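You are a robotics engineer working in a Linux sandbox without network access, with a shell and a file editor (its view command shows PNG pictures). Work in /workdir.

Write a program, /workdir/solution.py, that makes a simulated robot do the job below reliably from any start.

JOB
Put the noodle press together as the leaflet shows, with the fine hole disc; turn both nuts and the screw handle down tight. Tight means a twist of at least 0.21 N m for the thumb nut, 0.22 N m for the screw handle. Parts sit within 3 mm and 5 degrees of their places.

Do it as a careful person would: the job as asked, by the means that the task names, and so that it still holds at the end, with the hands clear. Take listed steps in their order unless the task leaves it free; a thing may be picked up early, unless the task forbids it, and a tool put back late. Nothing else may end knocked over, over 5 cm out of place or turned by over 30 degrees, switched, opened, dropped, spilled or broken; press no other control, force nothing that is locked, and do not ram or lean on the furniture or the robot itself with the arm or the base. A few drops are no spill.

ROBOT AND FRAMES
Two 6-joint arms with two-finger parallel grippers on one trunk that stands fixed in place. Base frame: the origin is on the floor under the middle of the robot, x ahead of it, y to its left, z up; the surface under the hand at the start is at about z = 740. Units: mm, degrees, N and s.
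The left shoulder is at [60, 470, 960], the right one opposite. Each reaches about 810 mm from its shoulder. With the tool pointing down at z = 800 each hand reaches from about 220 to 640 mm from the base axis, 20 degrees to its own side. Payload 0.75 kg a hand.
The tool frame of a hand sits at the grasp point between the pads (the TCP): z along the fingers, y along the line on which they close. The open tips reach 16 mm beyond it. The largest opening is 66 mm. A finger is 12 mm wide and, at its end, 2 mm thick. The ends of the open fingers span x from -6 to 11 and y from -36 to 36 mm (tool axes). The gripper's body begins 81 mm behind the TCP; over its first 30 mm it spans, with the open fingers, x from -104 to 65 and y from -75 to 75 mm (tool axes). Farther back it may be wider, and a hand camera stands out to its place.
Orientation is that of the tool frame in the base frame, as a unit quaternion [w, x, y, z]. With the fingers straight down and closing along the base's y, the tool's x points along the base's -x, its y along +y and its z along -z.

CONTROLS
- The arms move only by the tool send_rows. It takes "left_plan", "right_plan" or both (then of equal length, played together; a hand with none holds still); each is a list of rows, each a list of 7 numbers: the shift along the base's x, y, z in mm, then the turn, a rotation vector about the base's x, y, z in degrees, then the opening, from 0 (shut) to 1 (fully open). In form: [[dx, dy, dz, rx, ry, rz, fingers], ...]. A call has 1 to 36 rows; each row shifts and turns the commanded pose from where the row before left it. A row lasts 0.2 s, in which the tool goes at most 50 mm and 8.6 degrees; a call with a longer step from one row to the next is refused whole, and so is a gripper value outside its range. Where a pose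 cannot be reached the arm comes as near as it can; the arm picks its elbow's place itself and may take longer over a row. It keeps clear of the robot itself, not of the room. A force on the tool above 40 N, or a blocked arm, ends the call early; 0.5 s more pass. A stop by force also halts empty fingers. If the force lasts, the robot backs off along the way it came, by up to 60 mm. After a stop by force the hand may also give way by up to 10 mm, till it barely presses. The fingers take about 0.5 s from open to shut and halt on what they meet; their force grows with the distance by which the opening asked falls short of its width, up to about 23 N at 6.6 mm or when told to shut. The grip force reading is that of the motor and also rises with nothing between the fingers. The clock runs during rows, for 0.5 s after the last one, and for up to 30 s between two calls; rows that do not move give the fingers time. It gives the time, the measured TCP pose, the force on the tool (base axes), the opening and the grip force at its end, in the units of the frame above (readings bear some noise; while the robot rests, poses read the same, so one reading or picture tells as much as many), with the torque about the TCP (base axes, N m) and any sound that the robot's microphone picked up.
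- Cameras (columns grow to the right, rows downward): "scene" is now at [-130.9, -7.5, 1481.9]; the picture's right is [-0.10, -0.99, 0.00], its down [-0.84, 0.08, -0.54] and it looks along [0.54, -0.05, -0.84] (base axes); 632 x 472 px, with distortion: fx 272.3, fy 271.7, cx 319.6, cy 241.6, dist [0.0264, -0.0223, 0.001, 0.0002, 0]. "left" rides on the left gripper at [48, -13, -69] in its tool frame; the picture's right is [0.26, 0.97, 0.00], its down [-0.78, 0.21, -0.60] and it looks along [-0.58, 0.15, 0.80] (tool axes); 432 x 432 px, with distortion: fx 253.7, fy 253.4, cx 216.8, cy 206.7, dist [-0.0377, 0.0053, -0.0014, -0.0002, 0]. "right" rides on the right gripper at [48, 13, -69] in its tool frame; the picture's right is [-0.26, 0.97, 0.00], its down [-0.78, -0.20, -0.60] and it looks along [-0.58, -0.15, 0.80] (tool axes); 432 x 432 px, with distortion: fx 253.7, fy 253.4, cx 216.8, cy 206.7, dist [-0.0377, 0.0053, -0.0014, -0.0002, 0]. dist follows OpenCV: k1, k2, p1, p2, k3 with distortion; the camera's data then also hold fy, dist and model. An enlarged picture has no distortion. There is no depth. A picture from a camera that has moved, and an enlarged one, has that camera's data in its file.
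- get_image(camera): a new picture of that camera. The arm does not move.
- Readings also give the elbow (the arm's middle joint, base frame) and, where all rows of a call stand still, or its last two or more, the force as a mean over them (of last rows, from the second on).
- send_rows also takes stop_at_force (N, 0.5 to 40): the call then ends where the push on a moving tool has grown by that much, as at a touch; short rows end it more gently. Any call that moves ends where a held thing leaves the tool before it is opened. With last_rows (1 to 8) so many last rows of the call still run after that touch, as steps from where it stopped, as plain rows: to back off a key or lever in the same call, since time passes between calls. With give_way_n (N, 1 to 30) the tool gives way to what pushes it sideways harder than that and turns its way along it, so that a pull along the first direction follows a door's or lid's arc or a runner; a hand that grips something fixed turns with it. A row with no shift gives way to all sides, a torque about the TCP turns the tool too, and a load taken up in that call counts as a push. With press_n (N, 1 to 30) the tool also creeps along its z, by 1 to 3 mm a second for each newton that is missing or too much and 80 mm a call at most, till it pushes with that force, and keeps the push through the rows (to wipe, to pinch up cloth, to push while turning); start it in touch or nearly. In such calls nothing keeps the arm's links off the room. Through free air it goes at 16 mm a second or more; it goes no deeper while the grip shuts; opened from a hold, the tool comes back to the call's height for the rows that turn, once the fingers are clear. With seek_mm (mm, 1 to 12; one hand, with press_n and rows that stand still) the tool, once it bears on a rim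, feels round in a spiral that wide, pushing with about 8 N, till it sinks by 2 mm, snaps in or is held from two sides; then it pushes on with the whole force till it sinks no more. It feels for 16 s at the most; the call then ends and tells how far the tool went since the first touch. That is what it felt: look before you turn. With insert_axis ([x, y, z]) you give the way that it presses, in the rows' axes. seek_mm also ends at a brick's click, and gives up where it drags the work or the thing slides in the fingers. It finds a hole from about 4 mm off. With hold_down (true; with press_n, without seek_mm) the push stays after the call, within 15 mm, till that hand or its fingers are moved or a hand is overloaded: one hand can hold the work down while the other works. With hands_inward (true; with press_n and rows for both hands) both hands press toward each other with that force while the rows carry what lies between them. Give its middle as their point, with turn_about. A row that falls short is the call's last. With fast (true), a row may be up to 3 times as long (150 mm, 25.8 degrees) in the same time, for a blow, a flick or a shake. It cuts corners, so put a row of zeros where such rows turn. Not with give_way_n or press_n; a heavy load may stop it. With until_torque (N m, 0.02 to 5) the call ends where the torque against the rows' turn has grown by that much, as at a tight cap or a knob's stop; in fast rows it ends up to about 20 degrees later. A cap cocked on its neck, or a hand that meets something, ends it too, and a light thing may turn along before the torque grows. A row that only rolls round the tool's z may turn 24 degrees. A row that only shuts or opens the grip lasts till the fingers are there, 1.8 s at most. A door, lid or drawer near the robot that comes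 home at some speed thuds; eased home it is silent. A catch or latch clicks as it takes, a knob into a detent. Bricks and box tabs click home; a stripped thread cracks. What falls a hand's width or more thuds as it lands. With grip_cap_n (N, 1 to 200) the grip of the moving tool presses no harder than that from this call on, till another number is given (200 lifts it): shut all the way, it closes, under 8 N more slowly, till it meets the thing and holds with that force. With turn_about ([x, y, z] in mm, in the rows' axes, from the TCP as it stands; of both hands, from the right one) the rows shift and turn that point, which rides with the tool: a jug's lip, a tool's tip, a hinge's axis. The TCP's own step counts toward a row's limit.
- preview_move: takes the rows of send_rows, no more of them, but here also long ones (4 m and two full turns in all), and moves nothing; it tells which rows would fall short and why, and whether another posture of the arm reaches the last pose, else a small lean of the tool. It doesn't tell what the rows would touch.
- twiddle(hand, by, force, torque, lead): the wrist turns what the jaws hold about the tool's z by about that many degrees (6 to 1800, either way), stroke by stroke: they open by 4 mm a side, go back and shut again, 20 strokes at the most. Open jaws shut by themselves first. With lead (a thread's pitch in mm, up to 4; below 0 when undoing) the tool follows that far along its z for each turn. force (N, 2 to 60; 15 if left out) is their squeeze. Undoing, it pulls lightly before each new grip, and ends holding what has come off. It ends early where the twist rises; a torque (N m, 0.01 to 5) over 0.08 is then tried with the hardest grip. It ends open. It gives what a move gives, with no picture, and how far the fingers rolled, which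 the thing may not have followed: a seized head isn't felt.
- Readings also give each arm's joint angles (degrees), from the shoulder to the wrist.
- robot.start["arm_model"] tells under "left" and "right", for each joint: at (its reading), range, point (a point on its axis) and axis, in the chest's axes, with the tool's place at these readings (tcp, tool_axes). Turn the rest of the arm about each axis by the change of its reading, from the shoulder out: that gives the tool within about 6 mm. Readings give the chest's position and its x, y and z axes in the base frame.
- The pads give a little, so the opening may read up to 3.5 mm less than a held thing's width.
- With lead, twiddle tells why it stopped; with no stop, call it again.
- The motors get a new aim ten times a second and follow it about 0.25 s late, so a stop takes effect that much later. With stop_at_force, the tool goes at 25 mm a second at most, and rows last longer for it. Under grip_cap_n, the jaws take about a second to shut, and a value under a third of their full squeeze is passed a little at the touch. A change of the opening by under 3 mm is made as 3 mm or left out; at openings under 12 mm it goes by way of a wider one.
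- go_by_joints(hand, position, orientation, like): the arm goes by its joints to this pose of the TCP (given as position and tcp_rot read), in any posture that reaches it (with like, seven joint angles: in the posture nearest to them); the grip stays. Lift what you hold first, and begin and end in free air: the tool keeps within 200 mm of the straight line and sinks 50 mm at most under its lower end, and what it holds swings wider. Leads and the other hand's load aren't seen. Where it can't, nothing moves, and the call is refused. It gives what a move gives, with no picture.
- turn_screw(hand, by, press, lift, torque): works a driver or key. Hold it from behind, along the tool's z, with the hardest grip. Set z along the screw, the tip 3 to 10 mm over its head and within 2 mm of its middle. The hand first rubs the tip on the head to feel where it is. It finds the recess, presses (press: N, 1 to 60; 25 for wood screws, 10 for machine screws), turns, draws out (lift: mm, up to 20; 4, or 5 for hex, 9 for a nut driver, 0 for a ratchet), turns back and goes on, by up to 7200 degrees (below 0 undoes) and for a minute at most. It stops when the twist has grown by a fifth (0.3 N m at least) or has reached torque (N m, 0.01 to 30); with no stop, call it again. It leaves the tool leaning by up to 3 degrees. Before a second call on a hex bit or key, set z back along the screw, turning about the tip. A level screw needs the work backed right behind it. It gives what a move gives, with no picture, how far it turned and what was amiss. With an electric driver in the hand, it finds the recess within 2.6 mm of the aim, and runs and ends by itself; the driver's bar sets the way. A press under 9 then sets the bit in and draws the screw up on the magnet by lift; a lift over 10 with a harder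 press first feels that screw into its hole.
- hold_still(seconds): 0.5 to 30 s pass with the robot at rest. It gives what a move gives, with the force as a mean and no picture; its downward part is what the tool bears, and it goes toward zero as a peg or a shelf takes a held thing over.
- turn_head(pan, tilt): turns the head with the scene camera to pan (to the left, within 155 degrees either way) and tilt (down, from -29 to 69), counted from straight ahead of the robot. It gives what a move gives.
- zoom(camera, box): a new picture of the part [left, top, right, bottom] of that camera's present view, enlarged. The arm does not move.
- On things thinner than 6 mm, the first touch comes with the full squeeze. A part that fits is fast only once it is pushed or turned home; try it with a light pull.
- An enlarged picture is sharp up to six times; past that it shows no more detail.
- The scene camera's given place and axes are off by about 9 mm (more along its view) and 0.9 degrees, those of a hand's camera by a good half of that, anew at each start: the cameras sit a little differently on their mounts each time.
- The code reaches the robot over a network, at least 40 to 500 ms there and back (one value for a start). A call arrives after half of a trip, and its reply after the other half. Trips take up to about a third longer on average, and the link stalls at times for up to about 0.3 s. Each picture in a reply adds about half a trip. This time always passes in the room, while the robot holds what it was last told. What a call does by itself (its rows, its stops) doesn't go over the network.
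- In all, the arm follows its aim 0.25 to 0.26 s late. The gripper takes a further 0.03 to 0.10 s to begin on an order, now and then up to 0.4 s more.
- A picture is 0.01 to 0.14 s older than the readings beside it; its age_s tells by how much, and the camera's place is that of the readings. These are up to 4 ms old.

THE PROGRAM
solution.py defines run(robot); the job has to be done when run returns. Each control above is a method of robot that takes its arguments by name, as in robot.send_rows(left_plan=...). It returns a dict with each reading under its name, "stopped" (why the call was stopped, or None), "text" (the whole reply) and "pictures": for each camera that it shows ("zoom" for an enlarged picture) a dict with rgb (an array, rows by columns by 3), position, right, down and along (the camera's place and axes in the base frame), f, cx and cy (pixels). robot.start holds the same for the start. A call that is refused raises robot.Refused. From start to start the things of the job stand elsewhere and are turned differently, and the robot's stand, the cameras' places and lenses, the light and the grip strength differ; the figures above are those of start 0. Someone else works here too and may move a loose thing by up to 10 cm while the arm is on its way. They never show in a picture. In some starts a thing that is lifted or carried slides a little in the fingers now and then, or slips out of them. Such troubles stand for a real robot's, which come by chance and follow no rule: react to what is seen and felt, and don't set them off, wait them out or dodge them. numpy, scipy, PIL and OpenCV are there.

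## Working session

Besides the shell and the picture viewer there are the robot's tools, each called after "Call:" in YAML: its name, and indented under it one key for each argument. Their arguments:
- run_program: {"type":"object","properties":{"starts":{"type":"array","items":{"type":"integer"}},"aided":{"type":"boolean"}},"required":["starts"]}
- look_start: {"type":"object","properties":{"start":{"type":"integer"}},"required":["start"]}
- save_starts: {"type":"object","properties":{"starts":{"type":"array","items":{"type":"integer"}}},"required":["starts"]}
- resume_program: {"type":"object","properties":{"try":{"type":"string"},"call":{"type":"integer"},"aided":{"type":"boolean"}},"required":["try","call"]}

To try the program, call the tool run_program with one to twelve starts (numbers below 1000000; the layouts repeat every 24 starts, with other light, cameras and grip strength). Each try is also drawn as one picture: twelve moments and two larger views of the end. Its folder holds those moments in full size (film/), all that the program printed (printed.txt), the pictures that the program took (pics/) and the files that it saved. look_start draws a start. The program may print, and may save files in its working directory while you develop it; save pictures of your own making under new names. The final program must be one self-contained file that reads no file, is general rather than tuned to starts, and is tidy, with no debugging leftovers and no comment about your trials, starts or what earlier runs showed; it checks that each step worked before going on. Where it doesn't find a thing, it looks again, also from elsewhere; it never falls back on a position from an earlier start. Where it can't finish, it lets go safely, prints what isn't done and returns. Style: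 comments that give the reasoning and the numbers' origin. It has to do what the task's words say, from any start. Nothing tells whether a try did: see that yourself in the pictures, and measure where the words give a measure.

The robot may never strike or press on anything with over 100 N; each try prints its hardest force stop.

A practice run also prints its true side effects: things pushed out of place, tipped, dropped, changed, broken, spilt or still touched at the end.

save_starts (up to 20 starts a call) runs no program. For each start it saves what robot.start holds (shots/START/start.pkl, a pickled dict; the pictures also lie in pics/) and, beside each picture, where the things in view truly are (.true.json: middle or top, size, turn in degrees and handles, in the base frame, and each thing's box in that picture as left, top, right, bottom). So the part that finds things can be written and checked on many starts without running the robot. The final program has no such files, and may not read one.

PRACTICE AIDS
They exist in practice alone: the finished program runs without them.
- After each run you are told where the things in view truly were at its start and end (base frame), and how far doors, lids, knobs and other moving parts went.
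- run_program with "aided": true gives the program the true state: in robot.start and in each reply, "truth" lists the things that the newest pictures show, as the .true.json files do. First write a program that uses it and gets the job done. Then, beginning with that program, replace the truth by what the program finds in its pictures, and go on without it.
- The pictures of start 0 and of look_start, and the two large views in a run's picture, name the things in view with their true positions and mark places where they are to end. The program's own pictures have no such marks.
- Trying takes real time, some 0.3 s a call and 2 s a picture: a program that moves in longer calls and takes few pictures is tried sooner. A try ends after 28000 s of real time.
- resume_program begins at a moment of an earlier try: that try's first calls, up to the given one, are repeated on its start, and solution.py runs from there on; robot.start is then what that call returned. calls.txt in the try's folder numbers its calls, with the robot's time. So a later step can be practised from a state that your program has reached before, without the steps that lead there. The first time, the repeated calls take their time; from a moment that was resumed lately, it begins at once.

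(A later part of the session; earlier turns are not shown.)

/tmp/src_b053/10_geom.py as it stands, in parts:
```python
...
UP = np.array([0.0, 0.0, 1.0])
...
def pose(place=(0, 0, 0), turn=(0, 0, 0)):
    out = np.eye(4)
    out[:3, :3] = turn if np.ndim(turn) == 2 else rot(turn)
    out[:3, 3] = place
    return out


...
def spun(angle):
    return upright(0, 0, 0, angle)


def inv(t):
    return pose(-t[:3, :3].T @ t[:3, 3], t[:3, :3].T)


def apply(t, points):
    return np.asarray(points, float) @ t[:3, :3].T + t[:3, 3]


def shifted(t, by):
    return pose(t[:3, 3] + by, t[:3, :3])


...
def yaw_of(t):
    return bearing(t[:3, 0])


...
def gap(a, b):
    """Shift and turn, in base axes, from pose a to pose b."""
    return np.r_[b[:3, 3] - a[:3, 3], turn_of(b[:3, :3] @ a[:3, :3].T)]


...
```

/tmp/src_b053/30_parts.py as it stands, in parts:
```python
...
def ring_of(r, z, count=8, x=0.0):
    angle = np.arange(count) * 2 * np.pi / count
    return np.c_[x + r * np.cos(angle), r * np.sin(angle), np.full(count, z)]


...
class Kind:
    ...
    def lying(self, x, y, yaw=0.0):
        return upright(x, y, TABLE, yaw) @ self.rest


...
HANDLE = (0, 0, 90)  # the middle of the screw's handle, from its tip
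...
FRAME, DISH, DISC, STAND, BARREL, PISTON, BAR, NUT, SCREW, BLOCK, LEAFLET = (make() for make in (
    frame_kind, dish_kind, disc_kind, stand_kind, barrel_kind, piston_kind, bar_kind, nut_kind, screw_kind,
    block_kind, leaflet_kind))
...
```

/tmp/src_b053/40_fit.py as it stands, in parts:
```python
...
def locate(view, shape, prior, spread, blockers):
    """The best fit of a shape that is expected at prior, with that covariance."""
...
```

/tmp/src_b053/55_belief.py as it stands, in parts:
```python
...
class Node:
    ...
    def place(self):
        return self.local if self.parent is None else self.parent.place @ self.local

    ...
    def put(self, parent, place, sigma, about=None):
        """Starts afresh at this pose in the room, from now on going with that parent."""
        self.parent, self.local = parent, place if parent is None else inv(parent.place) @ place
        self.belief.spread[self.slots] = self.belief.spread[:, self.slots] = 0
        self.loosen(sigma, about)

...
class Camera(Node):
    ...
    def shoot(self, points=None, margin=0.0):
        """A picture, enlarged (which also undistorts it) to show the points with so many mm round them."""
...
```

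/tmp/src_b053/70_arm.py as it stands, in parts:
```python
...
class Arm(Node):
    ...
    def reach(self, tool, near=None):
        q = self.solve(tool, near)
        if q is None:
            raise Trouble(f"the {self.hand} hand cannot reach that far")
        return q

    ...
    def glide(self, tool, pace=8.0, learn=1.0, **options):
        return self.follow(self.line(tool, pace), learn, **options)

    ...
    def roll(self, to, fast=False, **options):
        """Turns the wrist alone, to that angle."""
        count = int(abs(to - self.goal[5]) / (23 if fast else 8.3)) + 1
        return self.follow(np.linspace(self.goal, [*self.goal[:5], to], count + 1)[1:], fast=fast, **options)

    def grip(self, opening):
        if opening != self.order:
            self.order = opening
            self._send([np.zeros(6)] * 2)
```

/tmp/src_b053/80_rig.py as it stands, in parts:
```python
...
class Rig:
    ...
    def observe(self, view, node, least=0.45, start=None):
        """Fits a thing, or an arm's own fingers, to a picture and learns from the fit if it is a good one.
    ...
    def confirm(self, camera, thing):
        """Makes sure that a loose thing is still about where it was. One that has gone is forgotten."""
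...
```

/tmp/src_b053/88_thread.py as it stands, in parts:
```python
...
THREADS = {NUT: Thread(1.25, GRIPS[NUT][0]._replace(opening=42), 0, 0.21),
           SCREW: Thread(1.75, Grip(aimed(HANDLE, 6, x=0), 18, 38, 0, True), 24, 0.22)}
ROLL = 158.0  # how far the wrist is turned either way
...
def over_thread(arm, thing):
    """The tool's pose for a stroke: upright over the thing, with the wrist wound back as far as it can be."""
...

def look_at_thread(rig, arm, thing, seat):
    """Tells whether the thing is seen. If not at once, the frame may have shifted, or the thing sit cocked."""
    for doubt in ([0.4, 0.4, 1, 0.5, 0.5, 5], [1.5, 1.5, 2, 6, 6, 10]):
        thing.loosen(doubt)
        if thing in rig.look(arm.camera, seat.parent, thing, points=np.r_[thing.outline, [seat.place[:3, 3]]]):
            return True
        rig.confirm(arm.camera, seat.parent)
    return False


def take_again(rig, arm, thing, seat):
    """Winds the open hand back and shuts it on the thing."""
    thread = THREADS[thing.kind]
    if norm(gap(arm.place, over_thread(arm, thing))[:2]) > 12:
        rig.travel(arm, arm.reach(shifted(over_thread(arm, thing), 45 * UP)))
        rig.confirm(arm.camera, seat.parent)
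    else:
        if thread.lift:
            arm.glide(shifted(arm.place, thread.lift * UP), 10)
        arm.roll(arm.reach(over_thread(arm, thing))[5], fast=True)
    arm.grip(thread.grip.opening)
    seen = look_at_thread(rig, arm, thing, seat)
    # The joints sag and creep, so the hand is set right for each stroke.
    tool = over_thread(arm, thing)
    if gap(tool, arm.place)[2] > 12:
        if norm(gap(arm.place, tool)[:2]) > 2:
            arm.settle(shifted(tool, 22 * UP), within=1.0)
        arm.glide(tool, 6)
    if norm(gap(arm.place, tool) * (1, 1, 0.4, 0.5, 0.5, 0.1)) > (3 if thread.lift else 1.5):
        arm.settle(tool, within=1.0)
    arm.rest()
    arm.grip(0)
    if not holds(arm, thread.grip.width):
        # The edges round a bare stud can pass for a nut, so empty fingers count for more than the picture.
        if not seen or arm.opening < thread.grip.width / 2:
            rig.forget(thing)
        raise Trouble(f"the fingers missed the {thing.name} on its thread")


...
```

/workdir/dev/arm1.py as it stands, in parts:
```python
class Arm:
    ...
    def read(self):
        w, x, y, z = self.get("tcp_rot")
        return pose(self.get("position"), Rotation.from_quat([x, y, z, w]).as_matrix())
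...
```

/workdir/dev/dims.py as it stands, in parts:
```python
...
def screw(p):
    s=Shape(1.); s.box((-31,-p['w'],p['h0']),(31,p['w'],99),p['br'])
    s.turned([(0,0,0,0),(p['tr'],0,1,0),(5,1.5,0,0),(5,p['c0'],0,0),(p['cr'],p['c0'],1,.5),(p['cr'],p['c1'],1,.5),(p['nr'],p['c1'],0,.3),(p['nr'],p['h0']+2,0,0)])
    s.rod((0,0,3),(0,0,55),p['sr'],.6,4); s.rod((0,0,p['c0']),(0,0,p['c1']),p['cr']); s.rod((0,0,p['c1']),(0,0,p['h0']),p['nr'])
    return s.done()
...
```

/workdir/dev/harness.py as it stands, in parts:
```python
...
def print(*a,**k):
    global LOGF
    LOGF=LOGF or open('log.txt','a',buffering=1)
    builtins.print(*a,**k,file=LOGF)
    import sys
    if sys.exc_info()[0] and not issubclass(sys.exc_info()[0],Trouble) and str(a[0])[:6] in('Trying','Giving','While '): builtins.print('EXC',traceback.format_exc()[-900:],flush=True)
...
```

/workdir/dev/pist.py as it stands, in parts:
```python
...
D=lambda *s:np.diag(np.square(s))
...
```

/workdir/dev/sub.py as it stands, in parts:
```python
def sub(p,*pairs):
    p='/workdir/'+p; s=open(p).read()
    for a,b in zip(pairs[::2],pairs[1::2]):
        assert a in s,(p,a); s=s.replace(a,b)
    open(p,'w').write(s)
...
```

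View /tmp/a.png

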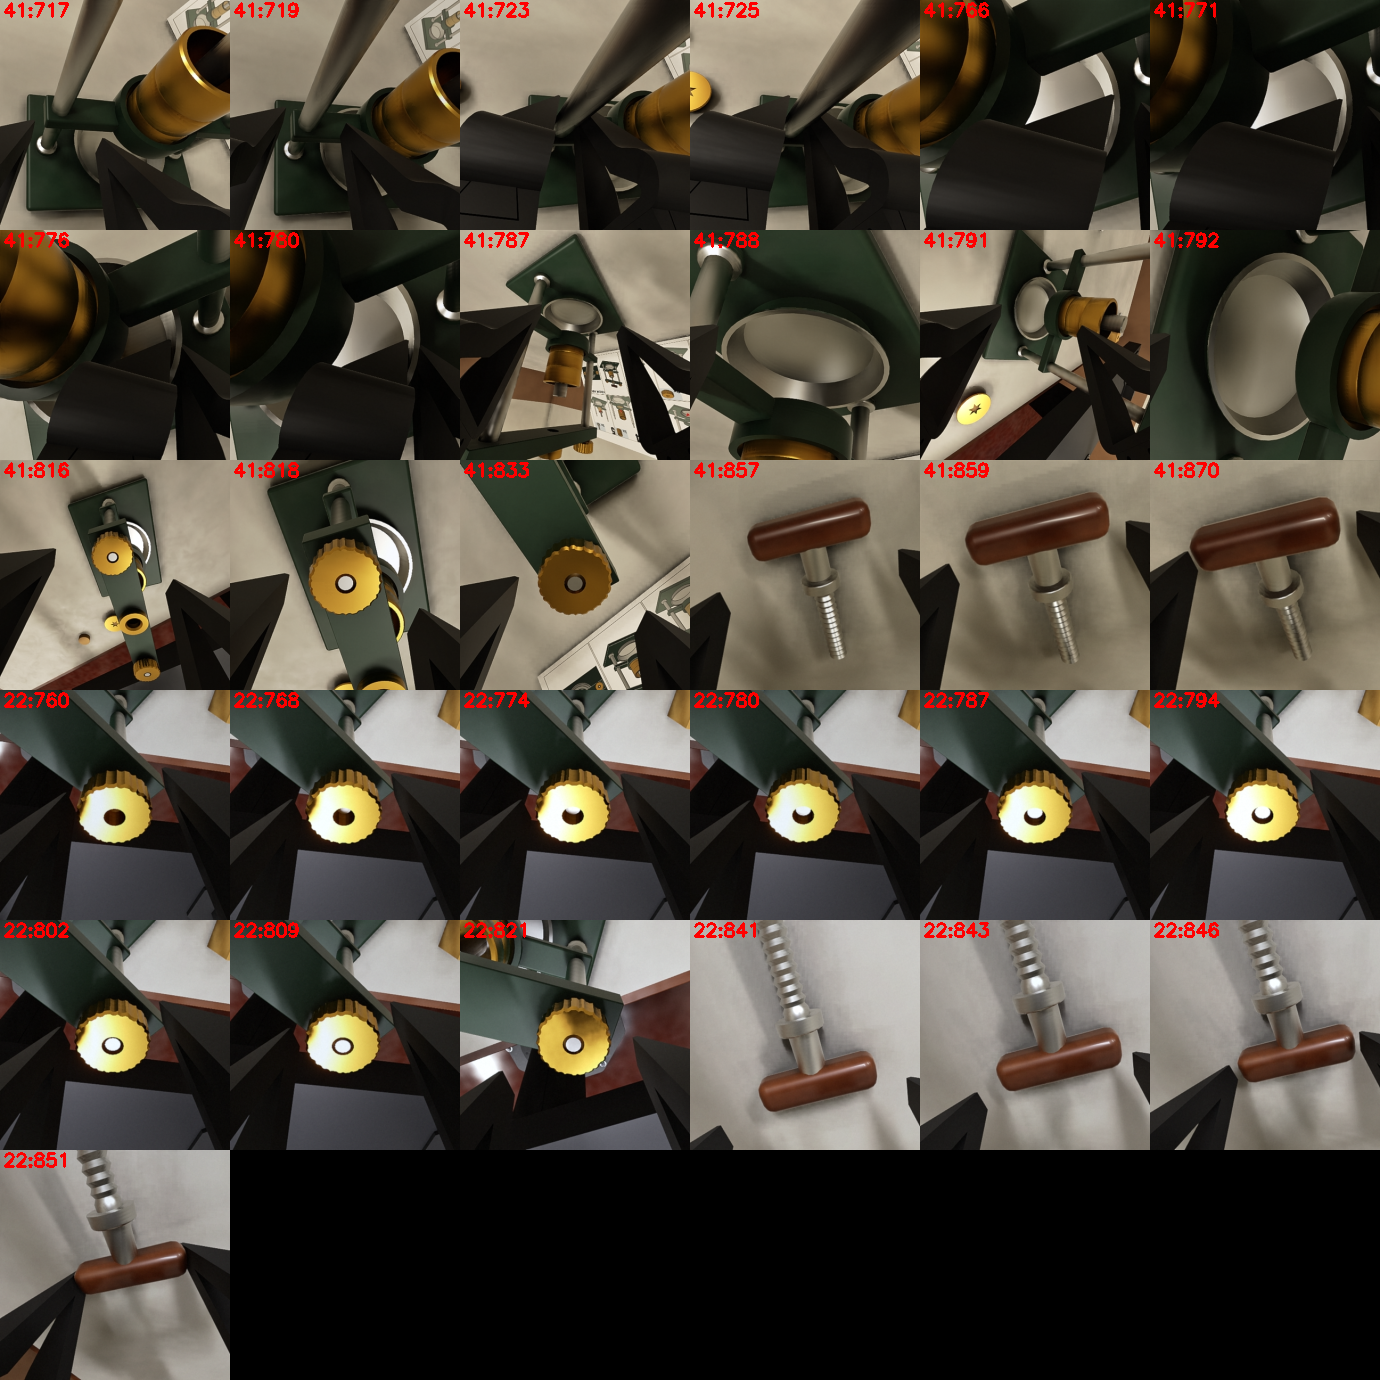

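```bash
cd /workdir && python3 - <<'E'
exec(open('dev/sub.py').read())
sub('src/88_thread.py',
'18, 38, 0, True), 24, 0.22)}','18, 38, 0, True), 27, 0.22)}',
'''def look_at_thread(rig, arm, thing, seat):
''','''def find_handle(rig, arm, screw):
    """Searches all turns of the screw's handle, as a brush of the fingers is enough to swing it round."""
    view = arm.camera.shoot(apply(screw.place, np.r_[ring_of(32, HANDLE[2]), ring_of(11, 57)]), 8)
    doubt, blockers = np.diag(np.square([1.5, 1.5, 2, 1, 1, 8])), rig.blockers(view, screw)
    best = max((locate(view, screw.shape, screw.place @ spun(turn), doubt, blockers) for turn in range(0, 180, 15)),
               key=lambda fit: fit.merit)
    if best.merit < 0.45:
        return False
    screw.put(screw.parent, best.place, [1, 1, 2, 1, 1, 5])
    return rig.observe(view, screw, start=best.place)


def look_at_thread(rig, arm, thing, seat):
''',
'''        rig.confirm(arm.camera, seat.parent)
    return False


def take_again''','''        rig.confirm(arm.camera, seat.parent)
    return thing.kind is SCREW and find_handle(rig, arm, thing)


def wind_back(arm, thing):
    """Turns the open hand to where a stroke begins. The tips reach 15 mm down the handle, so they first rise clear."""
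    tool, lift = over_thread(arm, thing), THREADS[thing.kind].lift
    clear = shifted(arm.place, (gap(arm.place, tool)[2] + lift) * UP)
    for _ in range(3):
        if lift and gap(arm.place, clear)[2] > 4:
            arm.glide(clear, 10)
    arm.roll(arm.reach(tool)[5], fast=True)


def take_again''',
'''        if thread.lift:
            arm.glide(shifted(arm.place, thread.lift * UP), 10)
        arm.roll(arm.reach(over_thread(arm, thing))[5], fast=True)
    arm.grip(thread.grip.opening)
    seen = look_at_thread(rig, arm, thing, seat)
''','''        wind_back(arm, thing)
    arm.grip(thread.grip.opening)
    seen = look_at_thread(rig, arm, thing, seat)
    if thread.lift and abs(gap(arm.place, over_thread(arm, thing))[5]) > 12:
        wind_back(arm, thing)  # turning on the way down, a finger would land on the handle
''')
E
cat > dev/hand.py <<'E'
__name__='x'; exec(open('/workdir/dev/pist.py').read())
F0=FRAME.lying(479,235,-80)
for a,b in ((988,987),(990,989),(1020,1019),(1022,1021),(1051,1050),(1116,1115)):
    v=view('053_start249',a)
    B=max((locate(v,BAR.shape,FRAME.lying(479+dx,235+dy,-80)@pose((0,0,190)),D(10,10,6,2,2,4),[]) for dx in(-12,0,12) for dy in(-12,0,12)),key=lambda f:f.merit)
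    F=B.place@pose((0,0,-190)); w=view('053_start249',b); S=F@pose((0,0,155+8))
    fits=[locate(w,SCREW.shape,S@spun(t),D(1.5,1.5,2,1,1,8),[(BAR.shape,B.place),(FRAME.shape,F)]) for t in range(0,180,15)]
    best=max(fits,key=lambda f:f.merit)
    print(b,'bar %.2f'%B.score,'best %.2f yaw %.0f'%(best.merit,yaw_of(inv(F)@best.place)%180),' '.join('%.2f'%f.merit for f in fits))
E
OMP_NUM_THREADS=1 python3 dev/hand.py; for d in runs/050_*; do echo $d $(grep "== checkpoint.* screw" $d/log.txt | tail -1); done; cat dev/expK.py | head -30
```

```text
987 bar 0.53 best 0.64 yaw 138 0.31 0.29 0.27 0.28 0.21 0.22 0.25 0.33 0.61 0.64 0.64 0.29
989 bar 0.52 best 0.25 yaw 138 0.19 0.23 0.20 0.21 0.25 0.20 0.18 0.17 0.17 0.25 0.23 0.22
1019 bar 0.53 best 0.34 yaw 137 0.20 0.24 0.15 0.15 0.15 0.20 0.16 0.14 0.20 0.29 0.34 0.15
1021 bar 0.53 best 0.29 yaw 137 0.20 0.20 0.22 0.15 0.16 0.20 0.14 0.13 0.13 0.23 0.29 0.14
1050 bar 0.52 best 0.22 yaw 133 0.21 0.19 0.20 0.18 0.16 0.17 0.17 0.14 0.22 0.22 0.21 0.19
1115 bar 0.51 best 0.45 yaw 127 0.13 0.15 0.15 0.14 0.16 0.21 0.16 0.11 0.43 0.45 0.17 0.14
runs/050_start168 == checkpoint 633 screw t=1023 cpu=184
runs/050_start171 == checkpoint 879 screw t=1416 cpu=689
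runs/050_start172 == checkpoint 686 screw t=1237 cpu=169
runs/050_start174 == checkpoint 740 screw t=1403 cpu=122
runs/050_start175 == checkpoint 641 screw t=936 cpu=111
runs/050_start178 == checkpoint 830 screw t=1576 cpu=193
runs/050_start194 == checkpoint 776 screw t=1292 cpu=505
runs/050_start197 == checkpoint 843 screw t=1493 cpu=165
runs/050_start200 == checkpoint 749 screw t=1489 cpu=290
runs/050_start203 == checkpoint 771 screw t=1137 cpu=134
def flip(job,t):
    rig=job.rig
    _,A,g=min(((c,a,g) for c,a,g in Planner(rig,t).options(rig.arms) if g.width!=28 and(t.kind is NUT or 7<abs(g.hold[0,3])<14)),key=rating); B=rig.other(A)
    pick(rig,A,t,g)
    best=(np.inf,)
    room=Obstacles(rig.layout(but=[t])); side=np.sign(B.link.shoulder[1])
    for z, yaw, pitch, roll in itertools.product((900, 1000, 1100), (50, 70, 90), (0, 20, 40), range(0, 360, 30)):
        there = pose((400, 0, z), rot((0, 0, side * yaw)) @ rot((0, 90 + pitch, 0)) @ rot((0, 0, roll)))
        c=z/200+A.strain([there,shifted(there,-50*there[:3,2])],room,least=25,load=t.kind)
        if c<best[0]:
            for gb in FROM_BELOW[t.kind]:
              if abs(tilt_of(gb.hold))<35 :
                for spin in range(0,360,180 if t.kind is BAR else 30):
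                    g2=gb._replace(hold=spun(spin)@gb.hold,backward=True); tool=there@t.local@g2.hold
                    cc=c+g2.cost+B.strain([shifted(tool,-by*tool[:3,2]) for by in(60,25,0)],Obstacles([],np.vstack(A.balls(A.solve(there),g.width))),g.width,2)+B.strain([shifted(tool,-by*tool[:3,2]) for by in(60,25,0)],room,least=25,load=t.kind)
                    if cc<best[0]: best=(cc,there,g2)
    _,there,g2=best; print('flip',best[0],there[:3,3])
    rig.travel(A,A.reach(there)); look_at_load(rig,A); A.rest()
    grasp(rig,B,t,g2); A.load=None; A.grip(released(A.held)); A.glide(shifted(A.place,50*way_out(A.place,True)),6); look_at_load(rig,B); rig.park(A)
    P=Planner(rig,t); opts=[]
    for spot in grid(np.arange(rig.near+80,560,40),np.arange(-520,521,40),[TABLE]):
        if P.obstacles.room(np.array([[*spot+10*UP,0]]),table=False,enough=200)>(55 if t.kind is BAR else 45):
            for yaw in range(0,360,30):
                s=Seat(None,upright(*spot,yaw)@t.kind.tipped(180)); opts.append((P.strain(B,B.hold,s),s))
    c,s=min(opts,key=rating); print('lay flipped',c,s.place[:3,3])
    lay_down(rig,B,s); rig.park(B); rig.forget(t); t.put(None,t.kind.lying(*t.middle[:2]),np.zeros(6))
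def run(robot):
    job=Job(spy(robot)); rig=job.rig
    try:
        job.wake()
```

```bash
cd /workdir; cmp solution.py /tmp/solution_053.py && echo same_as_053; wc -l solution.py; ls src; diff -r src /tmp/src_b053 | head -200
```

```text
same_as_053
2996 solution.py
10_geom.py
20_shape.py
30_parts.py
40_fit.py
50_kin.py
55_belief.py
60_room.py
70_arm.py
75_find.py
80_rig.py
85_plan.py
87_handle.py
88_thread.py
90_job.py
diff -r src/88_thread.py /tmp/src_b053/88_thread.py
6c6
<            SCREW: Thread(1.75, Grip(aimed(HANDLE, 6, x=0), 18, 38, 0, True), 27, 0.22)}
---
>            SCREW: Thread(1.75, Grip(aimed(HANDLE, 6, x=0), 18, 38, 0, True), 24, 0.22)}
49,60d48
< def find_handle(rig, arm, screw):
<     """Searches all turns of the screw's handle, as a brush of the fingers is enough to swing it round."""
<     view = arm.camera.shoot(apply(screw.place, np.r_[ring_of(32, HANDLE[2]), ring_of(11, 57)]), 8)
<     doubt, blockers = np.diag(np.square([1.5, 1.5, 2, 1, 1, 8])), rig.blockers(view, screw)
<     best = max((locate(view, screw.shape, screw.place @ spun(turn), doubt, blockers) for turn in range(0, 180, 15)),
<                key=lambda fit: fit.merit)
<     if best.merit < 0.45:
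<         return False
<     screw.put(screw.parent, best.place, [1, 1, 2, 1, 1, 5])
<     return rig.observe(view, screw, start=best.place)
< 
< 
68,78c56
<     return thing.kind is SCREW and find_handle(rig, arm, thing)
< 
< 
< def wind_back(arm, thing):
<     """Turns the open hand to where a stroke begins. The tips reach 15 mm down the handle, so they first rise clear."""
<     tool, lift = over_thread(arm, thing), THREADS[thing.kind].lift
<     clear = shifted(arm.place, (gap(arm.place, tool)[2] + lift) * UP)
<     for _ in range(3):
<         if lift and gap(arm.place, clear)[2] > 4:
<             arm.glide(clear, 10)
<     arm.roll(arm.reach(tool)[5], fast=True)
---
>     return False
88c66,68
<         wind_back(arm, thing)
---
>         if thread.lift:
>             arm.glide(shifted(arm.place, thread.lift * UP), 10)
>         arm.roll(arm.reach(over_thread(arm, thing))[5], fast=True)
91,92d70
<     if thread.lift and abs(gap(arm.place, over_thread(arm, thing))[5]) > 12:
<         wind_back(arm, thing)  # turning on the way down, a finger would land on the handle
```

```bash
cd /workdir; cat src/88_thread.py; cat dev/hand.py; cat tools/build.sh
```

```text
# ---------------------------------------------------------------- screwing home

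# grip is how the fingers take it from above, lift how far they rise to go back round it, and tight the twist asked for.
Thread = collections.namedtuple("Thread", "pitch grip lift tight")
THREADS = {NUT: Thread(1.25, GRIPS[NUT][0]._replace(opening=42), 0, 0.21),
           SCREW: Thread(1.75, Grip(aimed(HANDLE, 6, x=0), 18, 38, 0, True), 27, 0.22)}
ROLL = 158.0  # how far the wrist is turned either way


def fold(rig, arm, frame):
    """Swings the held screw in line with the fingers."""
    screw = arm.load
    for _ in range(3):
        if in_line(screw.local):
            return
        strain, way = folding(arm, frame, screw.local, rig.obstacles(arm))
        if np.isinf(strain):
            break
        rig.travel(arm, arm.reach(way[0]))
        look_at_load(rig, arm)
        rig.confirm(arm.camera, frame)
        way = folding(arm, frame, screw.local, rig.obstacles(arm))[1]
        arm.glide(way[1], 8)
        try:
            arm.follow([arm.reach(tool, arm.goal) for tool in way[2:-2]], learn=0)
        finally:
            arm.glide(way[-2], 5)
        handle = apply(screw.place, HANDLE)
        screw.put(arm, turned_about(screw.place, handle, swing(screw.place[:3, 2], UP)), [1.5, 0.5, 1, 1, 4, 1],
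                  pose(handle, arm.place[:3, :3]))
        arm.glide(way[-1], 10)
        look_at_load(rig, arm)
    if not in_line(screw.local):
        raise Trouble("the screw does not swing upright in the fingers")


def over_thread(arm, thing):
    """The tool's pose for a stroke: upright over the thing, with the wrist wound back as far as it can be."""
    tool = thing.place @ THREADS[thing.kind].grip.hold
    tool = turned_about(tool, apply(tool, (0, 0, 10)), swing(tool[:3, 2], -UP))
    q = arm.link.inverse(tool)
    if q is None:
        raise Trouble(f"the {arm.hand} hand does not reach the {thing.name}")
    # The handle can be taken again after each half turn, a nut at any turn.
    room = q[5] - arm.errors[5] + ROLL
    return tool @ spun(-room + (room % 180 if thing.kind is SCREW else 0))


def find_handle(rig, arm, screw):
    """Searches all turns of the screw's handle, as a brush of the fingers is enough to swing it round."""
    view = arm.camera.shoot(apply(screw.place, np.r_[ring_of(32, HANDLE[2]), ring_of(11, 57)]), 8)
    doubt, blockers = np.diag(np.square([1.5, 1.5, 2, 1, 1, 8])), rig.blockers(view, screw)
    best = max((locate(view, screw.shape, screw.place @ spun(turn), doubt, blockers) for turn in range(0, 180, 15)),
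               key=lambda fit: fit.merit)
    if best.merit < 0.45:
        return False
    screw.put(screw.parent, best.place, [1, 1, 2, 1, 1, 5])
    return rig.observe(view, screw, start=best.place)


def look_at_thread(rig, arm, thing, seat):
    """Tells whether the thing is seen. If not at once, the frame may have shifted, or the thing sit cocked."""
    for doubt in ([0.4, 0.4, 1, 0.5, 0.5, 5], [1.5, 1.5, 2, 6, 6, 10]):
        thing.loosen(doubt)
        if thing in rig.look(arm.camera, seat.parent, thing, points=np.r_[thing.outline, [seat.place[:3, 3]]]):
            return True
        rig.confirm(arm.camera, seat.parent)
    return thing.kind is SCREW and find_handle(rig, arm, thing)


def wind_back(arm, thing):
    """Turns the open hand to where a stroke begins. The tips reach 15 mm down the handle, so they first rise clear."""
    tool, lift = over_thread(arm, thing), THREADS[thing.kind].lift
    clear = shifted(arm.place, (gap(arm.place, tool)[2] + lift) * UP)
    for _ in range(3):
        if lift and gap(arm.place, clear)[2] > 4:
            arm.glide(clear, 10)
    arm.roll(arm.reach(tool)[5], fast=True)


def take_again(rig, arm, thing, seat):
    """Winds the open hand back and shuts it on the thing."""
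    thread = THREADS[thing.kind]
    if norm(gap(arm.place, over_thread(arm, thing))[:2]) > 12:
        rig.travel(arm, arm.reach(shifted(over_thread(arm, thing), 45 * UP)))
        rig.confirm(arm.camera, seat.parent)
    else:
        wind_back(arm, thing)
    arm.grip(thread.grip.opening)
    seen = look_at_thread(rig, arm, thing, seat)
    if thread.lift and abs(gap(arm.place, over_thread(arm, thing))[5]) > 12:
        wind_back(arm, thing)  # turning on the way down, a finger would land on the handle
    # The joints sag and creep, so the hand is set right for each stroke.
    tool = over_thread(arm, thing)
    if gap(tool, arm.place)[2] > 12:
        if norm(gap(arm.place, tool)[:2]) > 2:
            arm.settle(shifted(tool, 22 * UP), within=1.0)
        arm.glide(tool, 6)
    if norm(gap(arm.place, tool) * (1, 1, 0.4, 0.5, 0.5, 0.1)) > (3 if thread.lift else 1.5):
        arm.settle(tool, within=1.0)
    arm.rest()
    arm.grip(0)
    if not holds(arm, thread.grip.width):
        # The edges round a bare stud can pass for a nut, so empty fingers count for more than the picture.
        if not seen or arm.opening < thread.grip.width / 2:
            rig.forget(thing)
        raise Trouble(f"the fingers missed the {thing.name} on its thread")


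def tighten(arm, idle):
    """Turns on by small steps, and gives the greatest twist beyond the idle one. At about 0.35 N m the pads slip
    and begin to creep off sideways, so it ends at 0.31, or when the twist falls. Under 0.24 a fall only means
    that they pass over one of a nut's ribs."""
    most = 0.0
    for _ in range(12):
        arm.follow([arm.goal + (0, 0, 0, 0, 0, turn) for turn in (1.5, 3)], learn=0)
        most = max(most, arm.twist - idle)
        if most > 0.31 or most > max(0.24, arm.twist - idle + 0.1):
            break
    arm.relax()
    return most


def screw_home(rig, arm, thing, seat):
    """Turns a thing that stands on its thread down, stroke by stroke, till it is tight."""
    thread, idle, twists, heights = THREADS[thing.kind], [0.06], [], []
    rig.park(rig.other(arm))
    # A nut takes about 7 strokes, the screw 12. The twist is read to some 0.03 N m, hence the margin.
    for _ in range(24):
        take_again(rig, arm, thing, seat)
        # A stop takes a quarter of a second, so the last turns are made slowly.
        start = arm.q[5]
        heights.append(misfit(thing, seat)[1])
        near = heights[-1] < thread.pitch * (ROLL - start) / 360 + 1.8
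        if arm.roll(ROLL, learn=0, fast=not near, until_torque=0.1 if near else 0.2):
            twists.append(tighten(arm, np.median(idle)))
        else:
            idle.append(arm.twist)
        turn = arm.q[5] - start
        # The stroke sets it straight on its thread, even if it sat cocked.
        height = max(heights[-1] - thread.pitch * turn / 360, 0)
        thing.put(seat.parent, seat.place @ upright(0, 0, height, yaw_of(thing.local) - turn), [0.4, 0.4, 0.7, 1, 1, 2])
        arm.grip(thread.grip.opening)
        stuck = len(heights) > 8 and heights[-9] - heights[-1] < 1
        if max(twists, default=0) > thread.tight + 0.07 or len(twists) == 4 or stuck:
            break
    arm.glide(shifted(arm.place, 30 * UP), 8)
    look_at_thread(rig, arm, thing, seat)
    if not seated(thing, seat):
        raise Trouble(f"the {thing.name} does not go down its thread")
    if max(twists, default=0) < thread.tight:
        raise Trouble(f"the {thing.name} is not tight")
__name__='x'; exec(open('/workdir/dev/pist.py').read())
F0=FRAME.lying(479,235,-80)
for a,b in ((988,987),(990,989),(1020,1019),(1022,1021),(1051,1050),(1116,1115)):
    v=view('053_start249',a)
    B=max((locate(v,BAR.shape,FRAME.lying(479+dx,235+dy,-80)@pose((0,0,190)),D(10,10,6,2,2,4),[]) for dx in(-12,0,12) for dy in(-12,0,12)),key=lambda f:f.merit)
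    F=B.place@pose((0,0,-190)); w=view('053_start249',b); S=F@pose((0,0,155+8))
    fits=[locate(w,SCREW.shape,S@spun(t),D(1.5,1.5,2,1,1,8),[(BAR.shape,B.place),(FRAME.shape,F)]) for t in range(0,180,15)]
    best=max(fits,key=lambda f:f.merit)
    print(b,'bar %.2f'%B.score,'best %.2f yaw %.0f'%(best.merit,yaw_of(inv(F)@best.place)%180),' '.join('%.2f'%f.merit for f in fits))
#!/usr/bin/env python3
import glob,sys,os
os.chdir('/workdir')
s='\n\n\n'.join(open(f).read().strip('\n') for f in sorted(glob.glob('src/*.py'))+sys.argv[1:])+'\n'
exec(compile(s,'s','exec'),{'__name__':'s'}); open('solution.py','w').write(s); print(s.count('\n'),'lines')
```

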